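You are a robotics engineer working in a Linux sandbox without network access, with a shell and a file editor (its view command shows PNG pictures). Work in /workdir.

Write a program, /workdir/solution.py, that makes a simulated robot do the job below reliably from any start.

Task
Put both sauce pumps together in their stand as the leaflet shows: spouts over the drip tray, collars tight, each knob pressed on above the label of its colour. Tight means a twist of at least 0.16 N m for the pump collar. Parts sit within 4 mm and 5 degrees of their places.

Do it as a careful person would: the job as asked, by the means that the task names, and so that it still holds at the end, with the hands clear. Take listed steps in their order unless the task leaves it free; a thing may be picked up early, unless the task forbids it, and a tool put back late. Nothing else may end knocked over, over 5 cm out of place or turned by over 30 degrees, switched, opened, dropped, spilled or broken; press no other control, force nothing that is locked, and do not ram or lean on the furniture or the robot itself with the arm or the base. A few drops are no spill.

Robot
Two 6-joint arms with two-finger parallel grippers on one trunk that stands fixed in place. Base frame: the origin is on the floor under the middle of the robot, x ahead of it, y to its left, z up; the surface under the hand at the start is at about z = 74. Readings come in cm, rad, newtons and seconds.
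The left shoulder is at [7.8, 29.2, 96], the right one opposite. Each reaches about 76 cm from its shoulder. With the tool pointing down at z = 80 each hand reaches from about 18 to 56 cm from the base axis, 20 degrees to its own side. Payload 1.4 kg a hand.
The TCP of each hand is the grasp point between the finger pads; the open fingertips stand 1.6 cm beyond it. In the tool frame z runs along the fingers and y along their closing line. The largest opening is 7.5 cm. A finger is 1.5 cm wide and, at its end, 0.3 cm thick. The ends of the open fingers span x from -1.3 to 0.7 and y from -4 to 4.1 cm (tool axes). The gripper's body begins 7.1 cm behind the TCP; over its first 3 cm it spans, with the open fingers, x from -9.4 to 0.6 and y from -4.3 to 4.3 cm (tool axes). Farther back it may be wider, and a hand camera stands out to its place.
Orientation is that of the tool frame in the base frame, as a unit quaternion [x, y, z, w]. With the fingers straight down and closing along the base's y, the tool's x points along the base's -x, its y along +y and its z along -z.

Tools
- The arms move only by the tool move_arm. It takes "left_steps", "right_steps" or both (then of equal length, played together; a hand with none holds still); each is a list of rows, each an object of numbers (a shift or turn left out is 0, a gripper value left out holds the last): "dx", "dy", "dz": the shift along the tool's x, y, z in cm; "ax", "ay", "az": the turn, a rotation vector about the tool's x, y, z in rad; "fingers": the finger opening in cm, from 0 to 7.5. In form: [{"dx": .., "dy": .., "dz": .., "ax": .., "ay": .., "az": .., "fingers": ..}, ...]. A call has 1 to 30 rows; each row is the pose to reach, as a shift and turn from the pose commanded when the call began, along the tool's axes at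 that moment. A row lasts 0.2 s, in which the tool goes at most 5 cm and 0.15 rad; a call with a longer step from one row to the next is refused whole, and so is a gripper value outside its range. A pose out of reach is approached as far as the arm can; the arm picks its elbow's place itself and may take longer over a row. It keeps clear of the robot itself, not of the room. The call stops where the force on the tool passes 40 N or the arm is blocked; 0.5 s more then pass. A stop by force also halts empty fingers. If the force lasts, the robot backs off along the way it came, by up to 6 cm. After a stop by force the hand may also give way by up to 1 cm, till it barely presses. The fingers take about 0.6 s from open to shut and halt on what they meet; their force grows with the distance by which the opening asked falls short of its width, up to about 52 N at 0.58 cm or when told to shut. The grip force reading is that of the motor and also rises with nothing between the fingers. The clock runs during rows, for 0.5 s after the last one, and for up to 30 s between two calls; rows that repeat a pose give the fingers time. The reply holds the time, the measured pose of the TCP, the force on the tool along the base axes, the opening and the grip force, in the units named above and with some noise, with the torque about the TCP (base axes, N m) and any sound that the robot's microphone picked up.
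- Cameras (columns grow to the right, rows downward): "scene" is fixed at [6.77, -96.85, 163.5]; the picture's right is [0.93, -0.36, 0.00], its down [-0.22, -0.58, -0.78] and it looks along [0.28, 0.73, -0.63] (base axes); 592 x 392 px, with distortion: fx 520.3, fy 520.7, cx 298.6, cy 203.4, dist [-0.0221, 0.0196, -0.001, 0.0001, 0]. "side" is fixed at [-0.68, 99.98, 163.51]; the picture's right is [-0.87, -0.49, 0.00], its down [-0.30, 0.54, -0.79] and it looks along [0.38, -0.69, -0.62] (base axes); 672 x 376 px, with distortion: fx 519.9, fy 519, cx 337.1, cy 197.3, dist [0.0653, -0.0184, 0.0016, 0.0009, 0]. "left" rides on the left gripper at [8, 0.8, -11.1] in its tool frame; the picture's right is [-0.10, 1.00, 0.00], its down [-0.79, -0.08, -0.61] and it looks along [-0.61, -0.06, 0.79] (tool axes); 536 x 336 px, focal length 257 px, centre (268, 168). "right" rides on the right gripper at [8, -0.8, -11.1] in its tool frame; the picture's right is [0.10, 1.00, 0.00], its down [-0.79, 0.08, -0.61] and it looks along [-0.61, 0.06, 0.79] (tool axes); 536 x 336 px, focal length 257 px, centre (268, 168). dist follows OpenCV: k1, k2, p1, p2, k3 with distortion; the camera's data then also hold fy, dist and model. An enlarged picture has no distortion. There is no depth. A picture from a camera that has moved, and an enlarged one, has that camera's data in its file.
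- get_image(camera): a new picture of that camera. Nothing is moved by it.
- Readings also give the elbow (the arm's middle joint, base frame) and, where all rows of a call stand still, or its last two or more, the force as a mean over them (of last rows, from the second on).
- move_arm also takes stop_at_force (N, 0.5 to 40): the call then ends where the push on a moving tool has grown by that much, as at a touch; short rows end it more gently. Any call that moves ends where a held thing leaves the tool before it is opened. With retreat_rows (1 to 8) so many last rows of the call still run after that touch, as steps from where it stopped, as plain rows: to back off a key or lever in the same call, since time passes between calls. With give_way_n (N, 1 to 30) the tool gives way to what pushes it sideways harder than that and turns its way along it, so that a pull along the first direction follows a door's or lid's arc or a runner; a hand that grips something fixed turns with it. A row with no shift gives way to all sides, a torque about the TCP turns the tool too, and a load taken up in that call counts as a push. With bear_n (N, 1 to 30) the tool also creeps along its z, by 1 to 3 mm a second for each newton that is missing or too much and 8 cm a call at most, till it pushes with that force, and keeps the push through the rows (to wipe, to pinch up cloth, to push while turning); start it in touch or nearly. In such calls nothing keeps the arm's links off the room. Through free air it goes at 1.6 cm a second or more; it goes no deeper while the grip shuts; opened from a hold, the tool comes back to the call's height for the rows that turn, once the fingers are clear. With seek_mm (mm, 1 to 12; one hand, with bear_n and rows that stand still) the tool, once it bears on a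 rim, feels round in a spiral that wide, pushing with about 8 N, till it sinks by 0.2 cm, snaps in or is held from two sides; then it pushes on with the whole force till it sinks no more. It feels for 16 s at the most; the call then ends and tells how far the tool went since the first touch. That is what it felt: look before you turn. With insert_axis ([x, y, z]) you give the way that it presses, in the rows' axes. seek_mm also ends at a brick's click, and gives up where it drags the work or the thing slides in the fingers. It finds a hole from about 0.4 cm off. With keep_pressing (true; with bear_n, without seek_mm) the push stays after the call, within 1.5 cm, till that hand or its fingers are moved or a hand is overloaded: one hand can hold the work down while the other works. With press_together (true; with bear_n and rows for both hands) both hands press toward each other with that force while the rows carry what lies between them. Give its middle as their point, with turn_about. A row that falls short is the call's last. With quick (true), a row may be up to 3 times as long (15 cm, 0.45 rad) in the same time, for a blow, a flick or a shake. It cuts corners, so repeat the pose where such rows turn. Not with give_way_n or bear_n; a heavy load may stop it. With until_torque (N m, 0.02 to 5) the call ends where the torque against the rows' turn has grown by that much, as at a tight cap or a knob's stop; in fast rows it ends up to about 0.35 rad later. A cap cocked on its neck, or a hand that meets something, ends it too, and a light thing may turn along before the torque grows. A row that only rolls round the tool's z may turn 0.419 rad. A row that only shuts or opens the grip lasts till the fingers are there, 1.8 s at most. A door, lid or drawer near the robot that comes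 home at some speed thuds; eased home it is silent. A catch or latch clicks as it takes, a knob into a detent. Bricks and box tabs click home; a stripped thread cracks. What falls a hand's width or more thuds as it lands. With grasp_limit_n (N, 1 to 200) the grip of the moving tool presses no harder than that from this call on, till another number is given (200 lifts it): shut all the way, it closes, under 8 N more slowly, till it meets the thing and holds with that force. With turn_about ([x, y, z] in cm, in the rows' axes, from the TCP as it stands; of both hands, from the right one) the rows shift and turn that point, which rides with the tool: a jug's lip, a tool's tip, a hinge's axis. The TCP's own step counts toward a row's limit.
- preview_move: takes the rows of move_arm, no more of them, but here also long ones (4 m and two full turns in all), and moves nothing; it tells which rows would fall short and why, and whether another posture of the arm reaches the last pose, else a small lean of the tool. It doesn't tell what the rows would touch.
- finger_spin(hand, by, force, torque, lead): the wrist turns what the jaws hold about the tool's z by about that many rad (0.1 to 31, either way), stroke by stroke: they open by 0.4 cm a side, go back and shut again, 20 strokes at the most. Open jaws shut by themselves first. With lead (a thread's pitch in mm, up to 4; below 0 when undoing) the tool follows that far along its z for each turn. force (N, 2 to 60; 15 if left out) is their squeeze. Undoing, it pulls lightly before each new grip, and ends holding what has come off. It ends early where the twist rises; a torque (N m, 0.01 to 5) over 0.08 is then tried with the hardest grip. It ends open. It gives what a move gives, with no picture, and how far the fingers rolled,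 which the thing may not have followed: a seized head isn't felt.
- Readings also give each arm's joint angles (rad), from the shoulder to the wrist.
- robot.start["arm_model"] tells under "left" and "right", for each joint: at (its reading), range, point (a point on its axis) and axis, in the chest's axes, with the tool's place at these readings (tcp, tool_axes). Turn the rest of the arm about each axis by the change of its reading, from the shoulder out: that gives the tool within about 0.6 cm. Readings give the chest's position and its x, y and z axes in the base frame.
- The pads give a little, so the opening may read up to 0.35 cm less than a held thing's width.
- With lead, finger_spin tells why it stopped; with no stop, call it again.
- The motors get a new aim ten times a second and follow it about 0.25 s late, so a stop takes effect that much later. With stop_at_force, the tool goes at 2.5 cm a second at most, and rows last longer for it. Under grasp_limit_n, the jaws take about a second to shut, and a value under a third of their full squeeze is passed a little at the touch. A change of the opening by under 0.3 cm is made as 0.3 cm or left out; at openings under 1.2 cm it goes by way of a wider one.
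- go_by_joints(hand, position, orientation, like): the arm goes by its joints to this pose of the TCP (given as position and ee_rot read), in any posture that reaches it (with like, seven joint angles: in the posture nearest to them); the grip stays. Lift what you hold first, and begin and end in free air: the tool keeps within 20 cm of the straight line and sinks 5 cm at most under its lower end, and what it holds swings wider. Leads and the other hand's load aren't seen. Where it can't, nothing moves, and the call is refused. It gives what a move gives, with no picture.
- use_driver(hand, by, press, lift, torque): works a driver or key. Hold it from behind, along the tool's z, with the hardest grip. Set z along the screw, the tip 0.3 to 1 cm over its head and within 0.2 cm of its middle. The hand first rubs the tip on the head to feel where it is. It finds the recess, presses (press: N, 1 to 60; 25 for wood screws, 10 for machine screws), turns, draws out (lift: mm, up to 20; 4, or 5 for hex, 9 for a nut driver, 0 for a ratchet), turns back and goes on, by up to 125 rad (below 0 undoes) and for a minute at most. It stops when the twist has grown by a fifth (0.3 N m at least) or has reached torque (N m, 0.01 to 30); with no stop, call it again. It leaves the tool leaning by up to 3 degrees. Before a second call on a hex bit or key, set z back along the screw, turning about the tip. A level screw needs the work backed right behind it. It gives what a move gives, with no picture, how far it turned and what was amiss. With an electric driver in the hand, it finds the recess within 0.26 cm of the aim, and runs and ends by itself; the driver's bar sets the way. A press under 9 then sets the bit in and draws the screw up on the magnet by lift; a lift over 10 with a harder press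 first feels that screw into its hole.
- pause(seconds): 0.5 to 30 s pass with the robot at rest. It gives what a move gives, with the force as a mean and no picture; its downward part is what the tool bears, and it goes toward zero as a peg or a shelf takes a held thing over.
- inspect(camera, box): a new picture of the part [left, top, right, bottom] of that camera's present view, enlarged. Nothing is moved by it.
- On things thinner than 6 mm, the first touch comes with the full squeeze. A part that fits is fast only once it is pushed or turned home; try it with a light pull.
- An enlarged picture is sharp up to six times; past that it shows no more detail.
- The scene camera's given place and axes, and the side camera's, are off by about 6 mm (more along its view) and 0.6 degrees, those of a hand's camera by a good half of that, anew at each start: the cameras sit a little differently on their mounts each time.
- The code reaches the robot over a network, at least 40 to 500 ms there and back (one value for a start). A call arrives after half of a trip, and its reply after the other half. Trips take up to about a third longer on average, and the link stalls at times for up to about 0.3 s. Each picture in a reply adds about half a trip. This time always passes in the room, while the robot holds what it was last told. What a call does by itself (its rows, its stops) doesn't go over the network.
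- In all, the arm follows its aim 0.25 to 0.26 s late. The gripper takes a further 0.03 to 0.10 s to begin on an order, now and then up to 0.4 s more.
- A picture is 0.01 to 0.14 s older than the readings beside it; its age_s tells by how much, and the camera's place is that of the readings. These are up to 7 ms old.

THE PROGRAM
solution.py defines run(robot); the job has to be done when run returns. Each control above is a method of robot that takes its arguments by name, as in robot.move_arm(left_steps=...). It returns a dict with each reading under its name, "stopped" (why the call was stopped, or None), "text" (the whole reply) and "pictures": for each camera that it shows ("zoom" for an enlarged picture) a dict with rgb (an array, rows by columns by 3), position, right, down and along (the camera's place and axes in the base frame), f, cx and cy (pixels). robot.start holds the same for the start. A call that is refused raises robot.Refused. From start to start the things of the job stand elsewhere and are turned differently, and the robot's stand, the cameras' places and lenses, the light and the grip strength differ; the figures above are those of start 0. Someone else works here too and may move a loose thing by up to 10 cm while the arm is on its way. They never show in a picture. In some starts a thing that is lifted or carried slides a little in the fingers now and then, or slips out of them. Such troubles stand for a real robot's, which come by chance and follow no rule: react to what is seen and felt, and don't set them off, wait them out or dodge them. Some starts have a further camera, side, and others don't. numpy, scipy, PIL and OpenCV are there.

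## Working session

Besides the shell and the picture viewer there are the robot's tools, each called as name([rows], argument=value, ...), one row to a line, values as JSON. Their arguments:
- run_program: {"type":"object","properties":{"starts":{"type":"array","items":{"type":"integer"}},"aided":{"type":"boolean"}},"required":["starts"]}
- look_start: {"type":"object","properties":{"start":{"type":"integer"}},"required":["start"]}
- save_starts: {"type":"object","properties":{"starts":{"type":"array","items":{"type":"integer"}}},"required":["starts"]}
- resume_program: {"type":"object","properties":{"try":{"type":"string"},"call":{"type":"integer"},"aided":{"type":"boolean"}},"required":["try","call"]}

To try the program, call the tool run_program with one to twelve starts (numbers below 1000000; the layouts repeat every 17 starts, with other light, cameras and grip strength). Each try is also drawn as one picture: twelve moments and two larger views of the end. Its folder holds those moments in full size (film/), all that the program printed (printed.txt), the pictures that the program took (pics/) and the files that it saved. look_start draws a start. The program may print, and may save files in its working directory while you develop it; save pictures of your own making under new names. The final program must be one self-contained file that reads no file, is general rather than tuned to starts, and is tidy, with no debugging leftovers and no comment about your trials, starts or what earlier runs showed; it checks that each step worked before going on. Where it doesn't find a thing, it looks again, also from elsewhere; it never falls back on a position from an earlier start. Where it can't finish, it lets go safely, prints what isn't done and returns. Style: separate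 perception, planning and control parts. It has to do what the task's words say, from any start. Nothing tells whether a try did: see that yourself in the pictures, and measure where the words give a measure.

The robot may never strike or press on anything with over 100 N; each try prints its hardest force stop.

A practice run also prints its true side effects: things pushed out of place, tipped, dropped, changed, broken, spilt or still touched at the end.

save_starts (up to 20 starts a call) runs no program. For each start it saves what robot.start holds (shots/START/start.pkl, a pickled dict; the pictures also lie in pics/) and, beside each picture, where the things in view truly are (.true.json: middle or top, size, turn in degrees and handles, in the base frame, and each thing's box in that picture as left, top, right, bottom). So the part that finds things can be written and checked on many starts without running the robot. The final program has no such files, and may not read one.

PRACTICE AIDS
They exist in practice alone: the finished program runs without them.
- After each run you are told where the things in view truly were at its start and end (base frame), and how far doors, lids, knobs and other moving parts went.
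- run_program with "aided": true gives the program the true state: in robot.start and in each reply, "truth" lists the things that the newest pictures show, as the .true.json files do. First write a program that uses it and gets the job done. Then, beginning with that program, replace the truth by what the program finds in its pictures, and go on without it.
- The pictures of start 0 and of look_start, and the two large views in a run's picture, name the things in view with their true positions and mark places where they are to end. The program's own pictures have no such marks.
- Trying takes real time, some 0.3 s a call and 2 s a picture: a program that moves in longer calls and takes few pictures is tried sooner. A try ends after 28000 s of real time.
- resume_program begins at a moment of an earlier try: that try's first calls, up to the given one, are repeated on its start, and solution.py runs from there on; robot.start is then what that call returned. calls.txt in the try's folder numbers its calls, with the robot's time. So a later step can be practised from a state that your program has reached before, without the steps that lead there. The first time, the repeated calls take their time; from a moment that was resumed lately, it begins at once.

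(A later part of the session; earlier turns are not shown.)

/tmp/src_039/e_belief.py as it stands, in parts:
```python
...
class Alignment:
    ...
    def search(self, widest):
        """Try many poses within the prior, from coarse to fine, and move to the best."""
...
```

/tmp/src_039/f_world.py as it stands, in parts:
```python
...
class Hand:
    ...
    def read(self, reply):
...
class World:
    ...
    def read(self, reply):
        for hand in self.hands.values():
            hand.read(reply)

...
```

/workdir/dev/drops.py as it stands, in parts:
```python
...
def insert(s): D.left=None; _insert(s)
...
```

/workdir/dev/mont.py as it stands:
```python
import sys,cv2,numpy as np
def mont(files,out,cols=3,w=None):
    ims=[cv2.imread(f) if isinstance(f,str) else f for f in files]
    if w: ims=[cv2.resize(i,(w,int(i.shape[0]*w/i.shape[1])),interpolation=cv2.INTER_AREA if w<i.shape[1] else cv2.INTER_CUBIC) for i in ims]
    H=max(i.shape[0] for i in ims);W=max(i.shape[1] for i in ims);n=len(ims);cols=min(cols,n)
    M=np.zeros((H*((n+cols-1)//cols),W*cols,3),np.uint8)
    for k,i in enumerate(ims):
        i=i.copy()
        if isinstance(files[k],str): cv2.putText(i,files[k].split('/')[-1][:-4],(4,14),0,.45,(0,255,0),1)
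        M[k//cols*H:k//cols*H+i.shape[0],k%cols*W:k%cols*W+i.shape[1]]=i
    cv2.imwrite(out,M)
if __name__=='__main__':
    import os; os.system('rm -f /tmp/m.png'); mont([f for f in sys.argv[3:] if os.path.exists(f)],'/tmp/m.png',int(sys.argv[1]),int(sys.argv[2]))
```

```bash
cd /workdir; for d in runs/042_start*; do echo "== $(basename $d)"; grep -hE "DROP|NOW|LOST" $d/log.txt | cut -c1-110; done; ls runs/042_start109/film | tail -3
```

```text
== 042_start109
[258] DROP barrel [60.  12.7 89.3]
[268] NOW barrel [68.9 13.7 75.4] tilt 88 ([69.6, 13.4, 75.5], 88)
== 042_start110
[370] DROP plunger [41.  20.1 86.8]
[386] NOW plunger [41.  28.  78.2] tilt 92 ([41.1, 28.5, 78.1], 92)
[401] DROP plunger [38.8 17.9 87.9]
[499] LOST plunger ([24.6, 27.0, 0.8], 92)
== 042_start111
[142] NOW lid [ 57.6 -35.4  76.8] tilt 0 ([57.9, -35.2, 76.8], 0)
[202] DROP lid [56.6  8.2 93. ]
[361] LOST lid ([54.3, 22.7, 75.5], 160)
== 042_start112
[49] DROP tray [50.7  7.1 77.9]
[62] NOW tray [47.5  6.7 75.6] tilt 16 ([47.3, 6.1, 75.6], 16)
[106] DROP jar [55.2 24.1 82.9]
[138] NOW jar [54.7 24.7 78. ] tilt 0 ([54.5, 24.1, 78.0], 0)
[153] DROP jar [61.9 12.4 82.4]
[244] LOST jar ([62.0, 12.7, 83.0], 43)
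== 042_start113
[54] DROP knob [47.8 -5.2 85.1]
[71] NOW knob [46.1 -9.1 75.5] tilt 0 ([46.2, -9.3, 75.5], 0)
[88] DROP knob [ 45.  -22.2  76.4]
[107] NOW knob [ 45.  -20.5  75.5] tilt 0 ([45.1, -20.7, 75.5], 0)
[390] DROP barrel [56.4  0.4 87.5]
[402] NOW barrel [62.2  7.1 75.5] tilt 88 ([62.4, 6.8, 75.5], 88)
[417] DROP barrel [53.1  1.3 91.2]
[432] NOW barrel [55.6 11.3 75.5] tilt 88 ([55.8, 11.1, 75.5], 88)
[551] DROP barrel [62.6 -2.4 87.9]
[566] NOW barrel [ 69.8 -20.1  75.5] tilt 88 ([69.9, -20.3, 75.5], 88)
== 042_start114
[350] DROP plunger [62.3 -8.5 89.2]
[366] NOW plunger [75.6 -8.9 74.8] tilt 92 ([75.8, -9.1, 74.8], 92)
== 042_start116
[53] DROP knob [ 45.4 -43.5  77.1]
[72] NOW knob [ 37.7 -46.1  75.5] tilt 180 ([37.8, -46.1, 75.5], 180)
[168] DROP jar [48.7 -2.6 85.7]
[263] LOST jar ([49.8, 4.1, 79.9], 48)
== 042_start117
[385] NOW barrel [54.  23.2 79.1] tilt 0 ([54.2, 23.0, 79.0], 0)
[400] DROP barrel [62.6  2.  94. ]
[412] NOW barrel [ 67.6 -13.7  75.5] tilt 88 ([67.5, -14.0, 75.5], 88)
== 042_start118
[340] DROP plunger [57.6 -3.9 89.3]
[353] NOW plunger [ 57.9 -24.1  74.7] tilt 93 ([58.2, -23.7, 74.8], 92)
[383] NOW plunger [ 57.7 -24.   74.7] tilt 93 ([58.0, -23.6, 74.8], 92)
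[396] DROP knob [ 44.3 -18.7  76.3]
[414] NOW knob [ 38.  -20.8  75.5] tilt 180 ([38.4, -20.5, 75.5], 180)
[425] DROP plunger [ 49.8 -12.9  77.9]
[436] NOW plunger [ 49.8 -19.6  74.8] tilt 93 ([50.2, -19.2, 74.8], 92)
[554] DROP collar [57.   6.  91.6]
[654] LOST collar ([57.3, 6.4, 88.4], 47)
== 042_start119
[173] DROP lid [ 50.1 -31.9  76.1]
[184] NOW lid [ 52.  -30.4  76.8] tilt 0 ([52.6, -30.8, 76.8], 0)
[200] DROP lid [ 54.3 -10.6  86. ]
[215] NOW lid [ 50.3 -13.9  76.8] tilt 0 ([50.9, -14.4, 76.8], 0)
[229] DROP lid [55.2 -5.1 85.3]
[359] LOST lid ([55.3, -19.0, 75.5], 160)
== 042_start120
[55] DROP barrel [46.4 -1.8 81.3]
[70] NOW barrel [39.9 -9.9 75.5] tilt 88 ([40.2, -10.0, 75.5], 88)
[84] DROP tray [45.1  6.7 77.9]
[99] NOW tray [42.4  6.2 75.7] tilt 17 ([42.6, 6.0, 75.7], 18)
== 042_start121
[146] NOW tray [30.3  7.  74.9] tilt 0 ([30.3, 7.1, 74.9], 0)
[206] DROP barrel [37.5 -1.6 79.8]
[219] NOW barrel [33.7  3.6 75.5] tilt 88 ([33.7, 3.7, 75.5], 88)
[388] DROP barrel [36.1 -1.1 84.6]
[401] NOW barrel [33.4  3.1 75.5] tilt 88 ([33.4, 3.3, 75.5], 88)
[535] DROP plunger [52.9  1.6 88. ]
[548] NOW plunger [34.2 -2.1 74.8] tilt 92 ([34.1, -1.9, 74.8], 92)
[563] DROP plunger [ 57.7 -16.   83.2]
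[579] NOW plunger [ 63.9 -14.9  74.8] tilt 93 ([63.8, -14.9, 74.8], 92)
[591] DROP plunger [ 49.7 -35.5  78.1]
[604] NOW plunger [ 49.5 -28.5  74.8] tilt 92 ([49.3, -28.4, 74.8], 92)
[617] DROP plunger [ 58.8 -30.   81.6]
[631] NOW plunger [ 48.6 -30.9  74.8] tilt 92 ([48.5, -30.8, 74.8], 92)
[765] DROP collar [51.9  6.3 95.8]
[931] LOST collar ([42.9, 2.8, 78.1], 129)
09_427s.png
10_532s.png
11_618s.png
```

```bash
cd /workdir; python3 - <<'E'
import glob,re
tot=0; starts=0; ss=set()
for f in sorted(glob.glob('runs/0*/log.txt')):
    r=int(f[5:8])
    if r<27 or r==35: continue
    L=open(f).read().split('\n'); n=sum(' closed ' in l for l in L); tot+=n; starts+=1
    last='';closed=None
    for l in L:
        if 'MOVE' in l: last=l
        if ' closed ' in l: closed=int(l[1:l.index(']')])
        if 'left the tool' in l: print(f[5:18],re.sub(r' +',' ',last)[:100].split('cost')[0],last.split(' to ')[-1][:16],'call+%d'%(int(l[1:l.index(']')])-closed),re.search(r'row \d+',l)[0])
print(tot,starts)
E
grep -E "^\[(9[0-9]|10[0-9])\]" runs/042_start120/log.txt | cut -c1-170 | tail -14
```

```text
027_start34/l [1100] MOVE collar [ 40. -22. 74.] 0 tilt 0  [58. -4. 84.] -2 call+166 row 25
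027_start37/l [544] MOVE collar [ 45. -20. 74.] 0 tilt 0  [52. -4. 84.] -3 call+149 row 29
027_start37/l [544] MOVE collar [ 45. -20. 74.] 0 tilt 0  [52. -4. 84.] -3 call+168 row 20
028_start60/l [159] MOVE lid [ 65. -30. 74.] 0 tilt 0  [57. -4. 82.] 1  call+1 row 6
034_start38/l [72] MOVE jar [66. 18. 74.] 84 tilt 0  [62.  7. 74.] 0  call+1 row 7
034_start44/l [274] MOVE lid [41. 2. 74.] 100 tilt 0  [62.  1. 82.] 0  call+2 row 15
039_start104/ [66] MOVE tray [ 33. -32. 74.] 75 tilt 0  [42.  6. 74.] 0  call+1 row 5
039_start104/ [305] MOVE lid [51. 38. 74.] 4 tilt 0  [52. 11. 82.] 0  call+1 row 6
039_start108/ [39] MOVE barrel [47. -8. 74.] 0 tilt 0  [ 40. -28.  74.] call+2 row 1
039_start108/ [451] MOVE barrel [46. 31. 74.] 0 tilt 0  [39. -9. 74.] 0  call+3 row 9
039_start94/l [378] MOVE plunger [40. 31. 74.] 0 tilt 0  [57.  6. 76.] -9 call+18 row 7
039_start95/l [205] MOVE lid [ 69. -29. 74.] 122 tilt 0  [ 42. -29.  74.] call+2 row 7
042_start117/ [341] MOVE barrel [55. 23. 74.] 0 tilt 0  [63.  2. 76.] -1 call+1 row 6
042_start118/ [353] MOVE plunger [ 51. -22. 75.] -17 tilt 93  [ 30. -11.  75.] call+1 row 6
785 73
[95]      v66 scrilesi s0.39 u4.5  tray24/71/26/35
[95]    no    tray [42.8  5.1 75.5] tilt 18 1.00 0.39 0.39
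[99]      v67 scrilesi s0.29 u1.1 REJ tray31/24/28/31
[99]      v68 scrilesi s0.83 u4.8  tray84/78/83/87
[99]    FOUND tray [42.6  6.2 74.8] tilt 17 0.74 0.83 0.83
[99]      v69 scrilesi s0.26 u1.6 REJ tray34/20/24/25
[99]      v70 scrilesi s0.80 u6.3  tray84/78/69/87
[99]    FOUND tray [42.6  6.4 74.8] tilt 17 0.65 0.80 0.80
[99]      v71 scrilesi s0.82 u1.7  tray83/77/83/87
[99] NOW tray [42.4  6.2 75.7] tilt 17 ([42.6, 6.0, 75.7], 18)
[99] MOVE tray [43.  6. 75.] 0 tilt 17 cost 3.8 left p 22 h 0 0 to [47.  7. 74.] 0 t128
[104]      v72 scrilesi s0.79 u2.4  stan89/87/77/97 coll60/93 plun100 knob17 rack97
[104]      v73 scrilesi s0.75 u1.4  tray79/74/70/78
[104]      truth tray [ 0.   -0.04  0.01] tilt 18 17
```

```bash
cd /workdir; python3 - <<'E'
import sys; sys.path.insert(0,'dev')
import cv2,glob,numpy as np
out=[]
for s,(u,v) in {109:(350,170),113:(400,225),117:(390,205),114:(400,190),111:(300,160),112:(330,165),116:(310,190),118:(320,165),121:(290,205)}.items():
    f=sorted(glob.glob(f'runs/042_start{s}/film/*.png'))[-1]; im=cv2.imread(f)
    out.append(f)
    print(f,im.shape)
E
python3 dev/mont.py 3 592 $(for s in 109 113 117 114 111 112 116 118 121; do ls runs/042_start$s/film/*.png | tail -1; done)
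```

```text
runs/042_start109/film/11_618s.png (400, 640, 3)
runs/042_start113/film/11_1000s.png (400, 640, 3)
runs/042_start117/film/11_792s.png (400, 640, 3)
runs/042_start114/film/11_769s.png (400, 640, 3)
runs/042_start111/film/11_541s.png (400, 640, 3)
runs/042_start112/film/11_441s.png (400, 640, 3)
runs/042_start116/film/11_467s.png (400, 640, 3)
runs/042_start118/film/11_1202s.png (400, 640, 3)
runs/042_start121/film/11_1813s.png (400, 640, 3)
```

View /tmp/m.png

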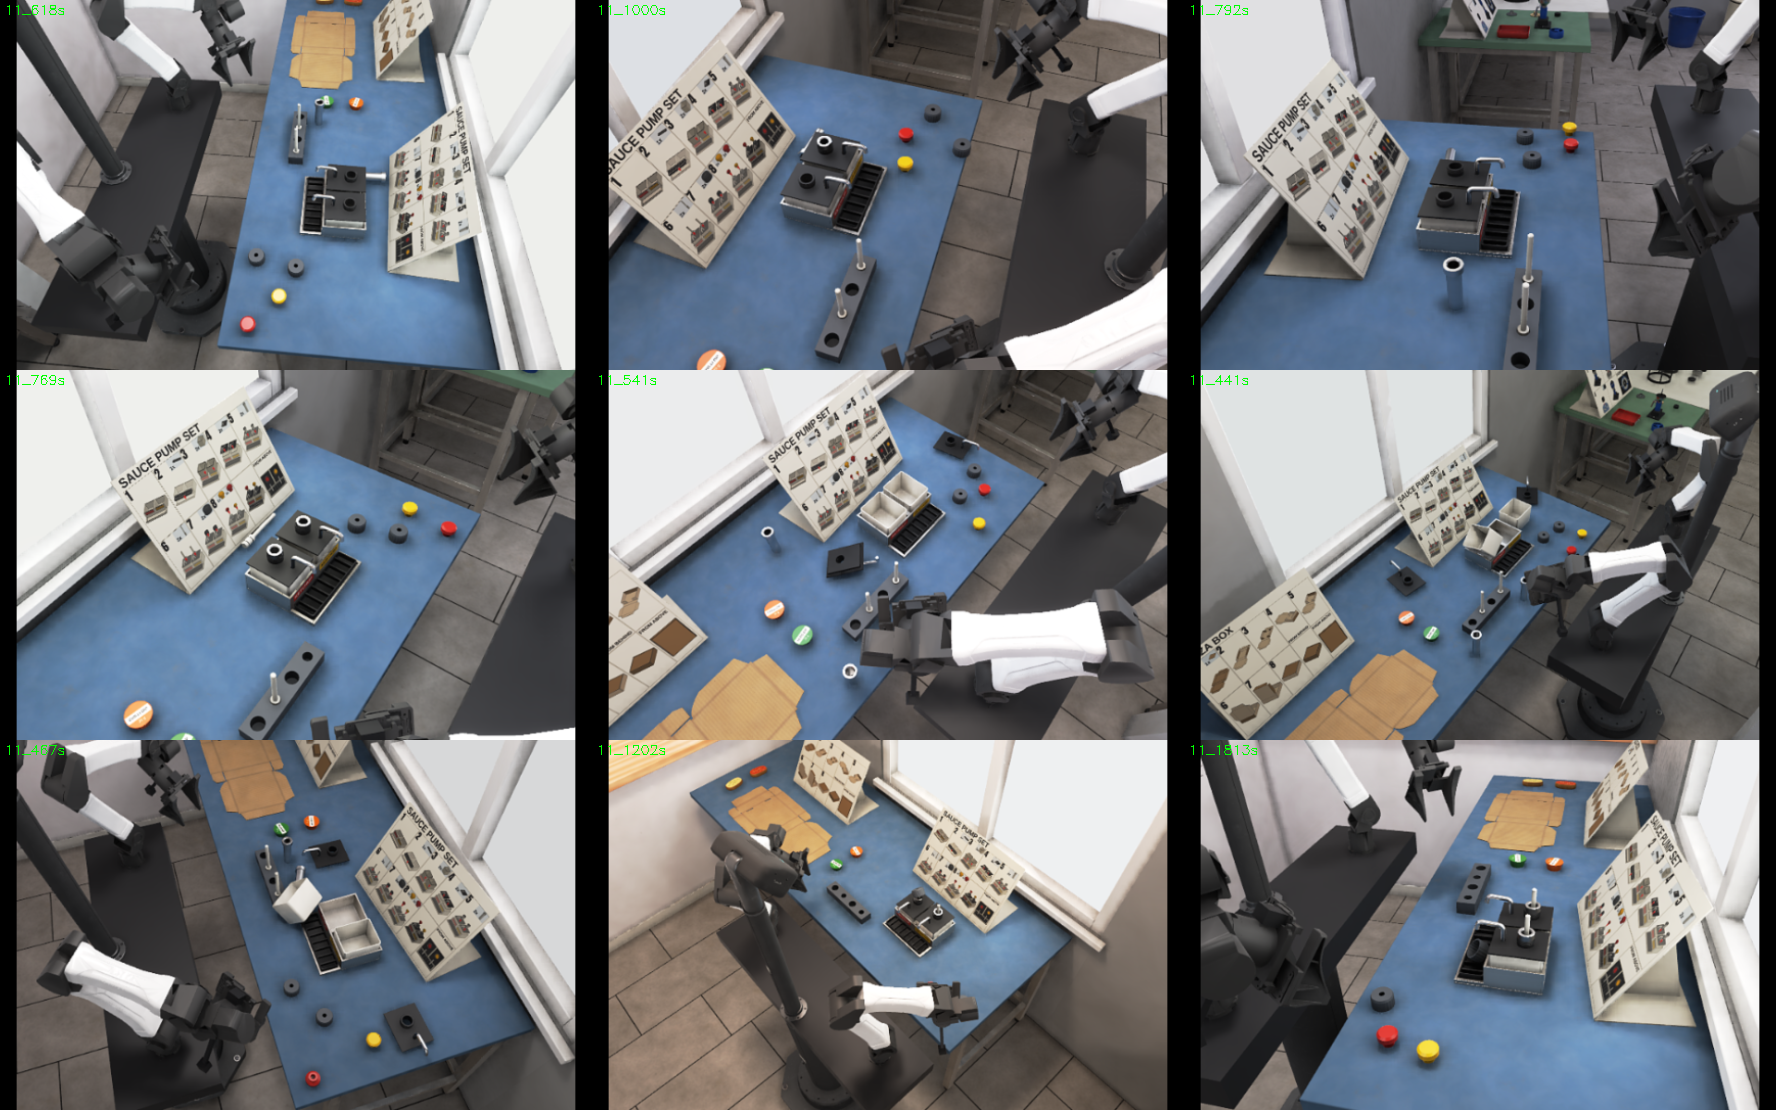

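```bash
cd /workdir && wc -l src/*.py && grep -n "svd" -n src/*.py
```

```text
   177 src/a_geometry.py
   202 src/b_shapes.py
   131 src/c_parts.py
   145 src/d_vision.py
   241 src/e_belief.py
   253 src/f_world.py
   338 src/g_search.py
   511 src/h_planning.py
   181 src/i_control.py
   502 src/j_skills.py
   202 src/k_job.py
  2883 total
src/a_geometry.py:101:        u, _, vt = np.linalg.svd(np.array(model["tool_axes"], float).T)
src/d_vision.py:16:        u, _, vt = np.linalg.svd(np.column_stack([data["right"], data["down"], data["along"]]))
src/e_belief.py:168:        _, sizes, modes = np.linalg.svd(motion / math.sqrt(len(motion) / 2), full_matrices=False)
```

```bash
cd /workdir && cat src/k_job.py
```

```text
from j_skills import *  # build:drop

# ---------------------------------------------------------------- the job


class Stuck(Trouble):
    """Another try would not help."""


class Job:
    """The leaflet's steps, each tried until it is seen to have worked."""

    KINDS = ("jar", "lid", "barrel", "plunger", "collar", "knob")
    TRIES = 10

    def __init__(self, robot):
        self.world = World(robot)
        self.worker = Worker(self.world)
        self.finder = self.worker.finder
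        self.fitted, self.carry, self.failed = {}, None, []
        self.open_steps = ["the drip tray"] + [f"the {kind}s" for kind in self.KINDS]

    @property
    def stand(self):
        return self.world.of_kind("stand")[0]

    def loose(self, *kinds):
        return [thing for thing in self.world.of_kind(*kinds or SUPPORTS) if thing not in self.fitted.values()]

    def do(self):
        self.worker.explore()
        if "stand" in self.finder.missing() or not self.finder.labels_read():
            raise Trouble("the stand and its labels were not found")
        self.checkpoint("explored")  # build:drop
        self.steps()

    def checkpoint(self, name):  # build:drop
        pass  # build:drop

    def steps(self):
        self.persist(self.clear_out)
        for kind in ("tray",) + self.KINDS:
            near = 1 if sum(thing.position[1] - self.stand.position[1] for thing in self.loose(kind)) > 0 else -1
            for side in (0,) if kind == "tray" else (-near, near):
                if (kind, side) not in self.fitted:
                    self.persist(self.fit, kind, side)
                    if kind == "collar":
                        self.checkpoint(f"placed{side}")  # build:drop
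                        self.persist(self.tighten, side)
                    self.checkpoint(f"{kind}{side}")  # build:drop
            self.open_steps = [step for step in self.open_steps if kind not in step]
        for side in HANDS.values():
            self.persist(self.check, side)
        self.worker.park_all()

    def persist(self, step, *arguments):
        """Repeat a step until it reports success, putting things right in between."""
        reason, self.failed = "a step did not work", []
        for _ in range(self.TRIES):
            try:
                if step(*arguments):
                    return
            except Stuck:
                raise
            except Trouble as trouble:
                reason = str(trouble)
                self.worker.log("TROUBLE", reason)  # build:drop
                self.recover(trouble)
        raise Trouble(reason)

    def recover(self, trouble):
        """Get the hands empty and clear, and note what has to be found again."""
        carry, self.carry = self.carry, None
        lost = trouble.thing if isinstance(trouble, Lost) else None
        if carry is not None and in_hand(carry.thing):
            lost = carry.thing
            if carry.holds():
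                with contextlib.suppress(Trouble):
                    carry.put_aside()
        if lost is not None:
            self.finder.lose(lost, *[carry.socket.seat()] if carry is not None and lost is carry.thing else [])
        for arm in self.worker.arms.values():
            arm.withdraw()

    def find_all(self, *kinds):
        """Search for whatever has strayed, and for missing things of these kinds."""
        for _ in range(2):
            self.worker.search(lambda: not self.finder.strays and not set(kinds) & set(self.finder.missing()))
        for stray in self.finder.strays:
            raise Stuck(f"a {stray.kind} has got lost")

    def clear_out(self):
        """Bring out a thing that the pumps would shut in; returns whether no more can be done about those."""
        self.find_all()
        for thing in self.loose("lid", "barrel", "collar", "knob"):
            action = len(self.failed) < 3 and gets_shut_in(self.world, thing) and self.plan(thing)
            if action:
                action()
                return False
        return True

    def choose(self, kind, side, seat):
        """The loose thing for this side: a knob by its colour, else one that is there already, or lies that way."""
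        self.find_all(kind)
        things = self.loose(kind)
        if kind == "knob":
            match = lambda thing, side: thing.colour @ unit(self.finder.labels[side])
            things = [thing for thing in things if match(thing, side) > match(thing, -side)]
        if not things:
            raise Stuck(f"a {kind} was not found")
        return max(things, key=lambda thing: side * thing.position[1] + 200 * (gap(thing.T, seat)[0] < 3))

    def move(self, thing, transfer):
        self.worker.log("MOVE", thing, transfer)  # build:drop
        self.carry = Carry(self.worker, thing, transfer)
        try:
            self.carry.run()
        except Trouble as trouble:
            self.failed += [] if isinstance(trouble, (Lost, Moved)) else [transfer]
            raise

    def plan(self, thing, sockets=None, waiting=()):
        """The next action towards getting the thing into one of the sockets or, with none, out of the way; or None.

        It is to move what is in the way, or the thing itself, or to draw it nearer, or to move a neighbour that hinders.
        """
        world, others = self.world, [other for other in self.loose() if other is not thing and other not in waiting]
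        set_aside = lambda other: self.plan(other, None, [thing, *waiting]) if len(waiting) < 2 else None
        routes = functools.partial(best_route, world, thing, sockets) if sockets else functools.partial(way_aside, world, thing)
        for other in others if sockets else ():
            if stands_under(other, sockets[0]):
                return set_aside(other)
        for transfer in routes(failed=self.failed):
            return functools.partial(self.move, thing, transfer)
        pull = best_pull(world, thing)
        if pull is not None:
            return functools.partial(self.worker.draw_nearer, thing, pull)
        nearness = lambda other: min(gap(other.T, T)[0] for T in [thing.T] + [socket.seat() for socket in sockets or ()])
        near = [other for other in sorted(others, key=nearness)[:4] if nearness(other) < 25]
        helps = lambda without: routes(without) or best_pull(world, thing, without)
        if not near or not helps(near):
            return None
        return next(filter(None, map(set_aside, [other for other in near if helps([other])] or near)), None)

    def is_home(self, thing, socket):
        if thing.kind == "knob":
            return socket.support in self.worker.snapped and gap(thing.T, socket.seat())[0] < 1
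        return socket.holds(thing)

    def fit(self, kind, side):
        """Bring a thing of this kind a step nearer to its place; returns whether it is there."""
        support = self.fitted.get((SUPPORTS[kind], side), self.stand)
        sockets = sockets_for(kind, side, support)
        thing = self.choose(kind, side, sockets[0].seat())
        is_home = lambda: thing in self.world.things and any(self.is_home(thing, socket) for socket in sockets)
        if not is_home():
            action = self.plan(thing, sockets) or self.worker.look_again(self.loose()) or self.plan(thing, sockets)
            if action is None:
                raise Stuck(f"no way was found to bring a {kind} to its place")
            action()
        if is_home():
            thing.hand_to(support, np.zeros(6))
            self.fitted[kind, side] = thing
        return (kind, side) in self.fitted

    def screwing(self, side):
        axis = lambda: apply(self.stand.T, (NECK_X, side * BAY_Y, 0))
        return Screwing(self.worker, self.fitted["collar", side], self.fitted["lid", side], axis)

    def tighten(self, side):
        self.screwing(side).tighten()
        return True

    def check(self, side):
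        """Look at a finished pump, and straighten it if the last push has shifted it."""
        self.worker.park_all()
        parts = [self.fitted[kind, side] for kind in self.KINDS]
        self.worker.review(self.world.views(around(self.stand.T, 9, 3, 17)), parts + [self.stand])
        screwing = self.screwing(side)
        self.worker.log("CHECK", side, np.array(screwing.astray()), [(inverse(self.stand.T) @ p.T)[:3, 3] for p in parts])  # build:drop
        if not screwing.is_straight():
            screwing.approach()
            screwing.straighten()
        return True

    def give_up(self, trouble):
        try:
            self.recover(trouble)
            self.worker.park_all()
        except Trouble as further:
            print(f"The hands could not be drawn back: {further}.")
        print(f"Stopped: {trouble}. Not done: {', '.join(self.open_steps) or 'the last check'}.")


def run(robot):
    job = Job(robot)
    try:
        job.do()
    except Trouble as trouble:
        job.give_up(trouble)
    else:
        print("Both pumps are put together.")
```

```bash
cd /workdir && cat src/e_belief.py
```

```text
from d_vision import *  # build:drop

# ---------------------------------------------------------------- perception: the joint estimate


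def twist_about(origin, axes=np.eye(3)):
    """From a shift and a turn about origin (along axes) to a twist about the base frame's origin."""
    lever = cross(origin, axes.T).T
    return np.block([[axes, lever], [np.zeros((3, 3)), axes]])


def nudged(T, change):
    return pose(T[:3, 3] + change[:3], rot(change[3:]) @ T[:3, :3])


class Belief:
    """One Gaussian over all that is uncertain: things, cameras and the arms' hidden errors.

    A member has a value and a method nudge(change); its error has a slot in the covariance.
    """

    def __init__(self):
        self.slots, self.cov = {}, np.zeros((0, 0))
        self.random = np.random.default_rng(0)

    def add(self, member, sigmas):
        n, m = len(self.cov), len(sigmas)
        self.slots[member] = slice(n, n + m)
        self.cov = np.pad(self.cov, (0, m))
        self.loosen(member, sigmas)

    def drop(self, member):
        slot = self.slots.pop(member)
        size = slot.stop - slot.start
        self.cov = np.delete(np.delete(self.cov, slot, 0), slot, 1)
        self.slots = {m: s if s.start < slot.start else slice(s.start - size, s.stop - size) for m, s in self.slots.items()}

    def loosen(self, member, sigmas):
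        slot = self.slots[member]
        self.cov[slot, slot] += np.diag(np.square(sigmas))

    def redefine(self, member, matrix, sigmas):
        """The member's error becomes matrix times the present errors, plus fresh noise."""
        slot = self.slots[member]
        rows = matrix @ self.cov
        self.cov[slot, :], self.cov[:, slot] = rows, rows.T
        self.cov[slot, slot] = rows @ matrix.T
        self.loosen(member, sigmas)

    def forget(self, member, sigmas):
        self.redefine(member, np.zeros((len(sigmas), len(self.cov))), sigmas)

    def spread_over(self, member, block):
        matrix = np.zeros((len(block), len(self.cov)))
        matrix[:, self.slots[member]] = block
        return matrix

    def save(self):
        return {member: member.value.copy() for member in self.slots}, self.cov.copy()

    def restore(self, saved, change=None):
        values, cov = saved
        self.cov = cov.copy()
        for member, slot in self.slots.items():
            member.value = values[member].copy()
            if change is not None and change[slot].any():
                member.nudge(change[slot])

    def measure(self, matrix, residual, sigmas):
        """Take in that matrix times the errors was found to be residual."""
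        gain = np.linalg.solve(matrix @ self.cov @ matrix.T + np.diag(np.square(sigmas)), matrix @ self.cov).T
        self.restore(self.save(), gain @ residual)
        self.cov -= gain @ matrix @ self.cov
        self.cov = (self.cov + self.cov.T) / 2


class Placed:
    """Something with an uncertain pose, in the base frame or in that of a carrier."""

    def __init__(self, belief, T, sigmas, carrier=None):
        self.belief, self.value, self.carrier = belief, T.copy(), carrier
        belief.add(self, sigmas)

    @property
    def T(self):
        return self.value if self.carrier is None else self.carrier.T @ self.value

    @property
    def position(self):
        return self.T[:3, 3]

    def nudge(self, change):
        self.value = nudged(self.value, change)

    def twist(self):
        """How the errors in the belief move it."""
        if self.carrier is None:
            return self.belief.spread_over(self, twist_about(self.position))
        return self.carrier.twist() + self.belief.spread_over(self, twist_about(self.position, self.carrier.T[:3, :3]))

    def jolt(self, frame, sigmas):
        """It may have shifted along, and turned about, the axes of frame."""
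        slot, axes = self.belief.slots[self], np.eye(3) if self.carrier is None else self.carrier.T[:3, :3]
        root = np.linalg.solve(twist_about(self.position, axes), twist_about(frame[:3, 3], frame[:3, :3])) * sigmas
        self.belief.cov[slot, slot] += root @ root.T

    def motion_in(self, other, frame):
        """How the errors move it against another member (None: the room), along and about the axes of frame."""
        twist = self.twist() if other is None else self.twist() - other.twist()
        return np.linalg.solve(twist_about(frame[:3, 3], frame[:3, :3]), twist)

    def doubt(self, other, frame):
        motion = self.motion_in(other, frame)
        return np.sqrt(np.maximum(((motion @ self.belief.cov) * motion).sum(1), 0))

    def hand_to(self, carrier, sigmas):
        """Let it ride with another carrier (None: the room) from where it is now."""
        T, twist = self.T, self.twist()
        frame = np.eye(4) if carrier is None else carrier.T
        if carrier is not None:
            twist = twist - carrier.twist()
        self.value, self.carrier = inverse(frame) @ T, carrier
        self.belief.redefine(self, np.linalg.solve(twist_about(T[:3, 3], frame[:3, :3]), twist), sigmas)


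class Alignment:
    """Fits the belief to the edges of some things in several views (a picture for each camera) at once."""

    MODEL_ERROR = 0.025
    SPREADS = (16, 8, 4, 2, 1)

    def __init__(self, belief, views, things, blockers):
        self.belief, self.views, self.blockers = belief, views, blockers
        self.things = list(things)
        self.prior = belief.save()
        self.change = np.zeros(len(belief.cov))
        self.trace()
        self.met, self.support, self.surprise, self.score = {}, {}, 0.0, 0.0

    def trace(self):
        around = [(b, b.shape, b.T) for b in self.blockers]
        traced = {(camera, t): Outline(picture, camera.T, t.shape, t.T, [(s, T) for b, s, T in around if b is not t])
                  for camera, picture in self.views.items() for t in self.things}
        self.outlines = {key: outline for key, outline in traced.items() if len(outline) >= 6}

    def move_to(self, change):
        self.change = change
        self.belief.restore(self.prior, change)
        for (camera, thing), outline in self.outlines.items():
            outline.project(inverse(camera.T) @ thing.T)

    def samples(self, root):
        """For each view: its picture, and some edge points with their normals and their motion along root."""
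        for camera, picture in self.views.items():
            parts = [(o.pixels, o.normals, o.motion(camera.T) @ ((thing.twist() - camera.twist()) @ root))
                     for (seen_by, thing), o in self.outlines.items() if seen_by is camera]
            if parts:
                pixels, normals, motion = map(np.concatenate, zip(*parts))
                chosen = np.sort(self.belief.random.permutation(len(pixels))[:220 if len(self.views) == 1 else 130])
                yield picture, pixels[chosen], normals[chosen], motion[chosen].reshape(-1, root.shape[1])

    def search(self, widest):
        """Try many poses within the prior, from coarse to fine, and move to the best."""
        values, vectors = np.linalg.eigh(self.prior[1])
        root = vectors[:, values > 1e-12] * np.sqrt(values[values > 1e-12])
        samples = list(self.samples(root))
        motion = np.vstack([sample[-1] for sample in samples])
        _, sizes, modes = np.linalg.svd(motion / math.sqrt(len(motion) / 2), full_matrices=False)
        count = min(8, int((sizes > 0.7).sum()))
        if count == 0:
            return 0.0
        sizes, modes = sizes[:count], modes[:count]
        here = modes @ np.linalg.lstsq(root, self.change, rcond=None)[0]
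        best, width = np.zeros((1, count)), np.minimum(1.5, widest / sizes)
        for spread in [s for s in self.SPREADS if s <= max(1, min(widest, sizes[0]) / 2)] + [1]:
            tries = best[self.belief.random.integers(len(best), size=900)]
            tries = np.vstack([best, tries + width * self.belief.random.normal(size=tries.shape)])
            score = -0.25 * ((tries + here) ** 2).sum(1)
            for picture, pixels, normals, motion in samples:
                moved = pixels + (tries @ (modes @ motion.T)).reshape(len(tries), -1, 2)
                score += 40 * min(1.0, len(pixels) / 120) ** 0.5 * picture.edge_score(moved, normals, spread).mean(1)
            best = self.distinct(tries[np.argsort(-score)[:80]], sizes / spread)
            width = np.minimum(0.7, 0.6 * spread / sizes)
        self.move_to(self.change + root @ modes.T @ best[0])
        return float(np.linalg.norm(best[0] * sizes))

    @staticmethod
    def distinct(ranked, scale, most=6):
        kept = [ranked[0]]
        for candidate in ranked[1:]:
            if len(kept) < most and np.linalg.norm((np.array(kept) - candidate) * scale, axis=1).min() > 1.0:
                kept.append(candidate)
        return np.array(kept)

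    def step(self, reach):
        """One robust Gauss-Newton step towards the nearest edges."""
        n = len(self.change)
        information, pull = np.zeros((n, n)), np.zeros(n)
        for (camera, thing), outline in self.outlines.items():
            offset, strength, doubt = outline.match(reach)
            scale, twist = outline.picture.f / outline.local[:, 2], thing.twist() - camera.twist()
            tolerance = np.maximum(0.7 * reach, 1.5 * self.MODEL_ERROR * scale)
            trust = strength / (1 + (offset / tolerance) ** 2) ** 2
            company = np.bincount(outline.runs, trust)[outline.runs]
            weight = trust / (0.3 + company * (0.04 + doubt ** 2 + (self.MODEL_ERROR * scale) ** 2))
            rows = np.einsum("ni,nij->nj", outline.normals, outline.motion(camera.T))
            information += twist.T @ ((rows.T * weight) @ rows) @ twist
            pull += twist.T @ (rows.T @ (weight * offset))
            self.met[camera, thing] = float(np.mean(strength * (np.abs(offset) < np.maximum(1.2, 0.05 * scale))))
        cov = self.prior[1]
        blend_in = np.linalg.inv(np.eye(n) + information @ cov)
        dual = blend_in @ (pull + information @ self.change)
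        self.move_to(cov @ dual)
        self.surprise = math.sqrt(max(0.0, dual @ self.change))
        self.posterior = (cov @ blend_in + blend_in.T @ cov) / 2

    def share_met(self, things):
        """What share of these things' edges the pictures bear out."""
        keys = [key for key in self.met if key[1] in things]
        return float(np.average([self.met[key] for key in keys], weights=[len(self.outlines[key]) ** 0.7 for key in keys]))

    def run(self, widest=200.0):
        for _ in range(2):
            moved = self.search(widest) if self.outlines else 0
            if moved > 3:
                self.trace()
            if moved < 10:
                break
            widest = 0.25 * moved + 2
        if self.outlines:
            for reach in (3.0, 2.0, 1.5, 1.2, 1.2):
                self.step(reach)
            self.support = {thing: self.share_met([thing]) for _, thing in self.met}
            self.score = self.share_met(self.things)
        return self

    def accept(self):
        self.belief.cov = self.posterior

    def reject(self):
        self.belief.restore(self.prior)
```

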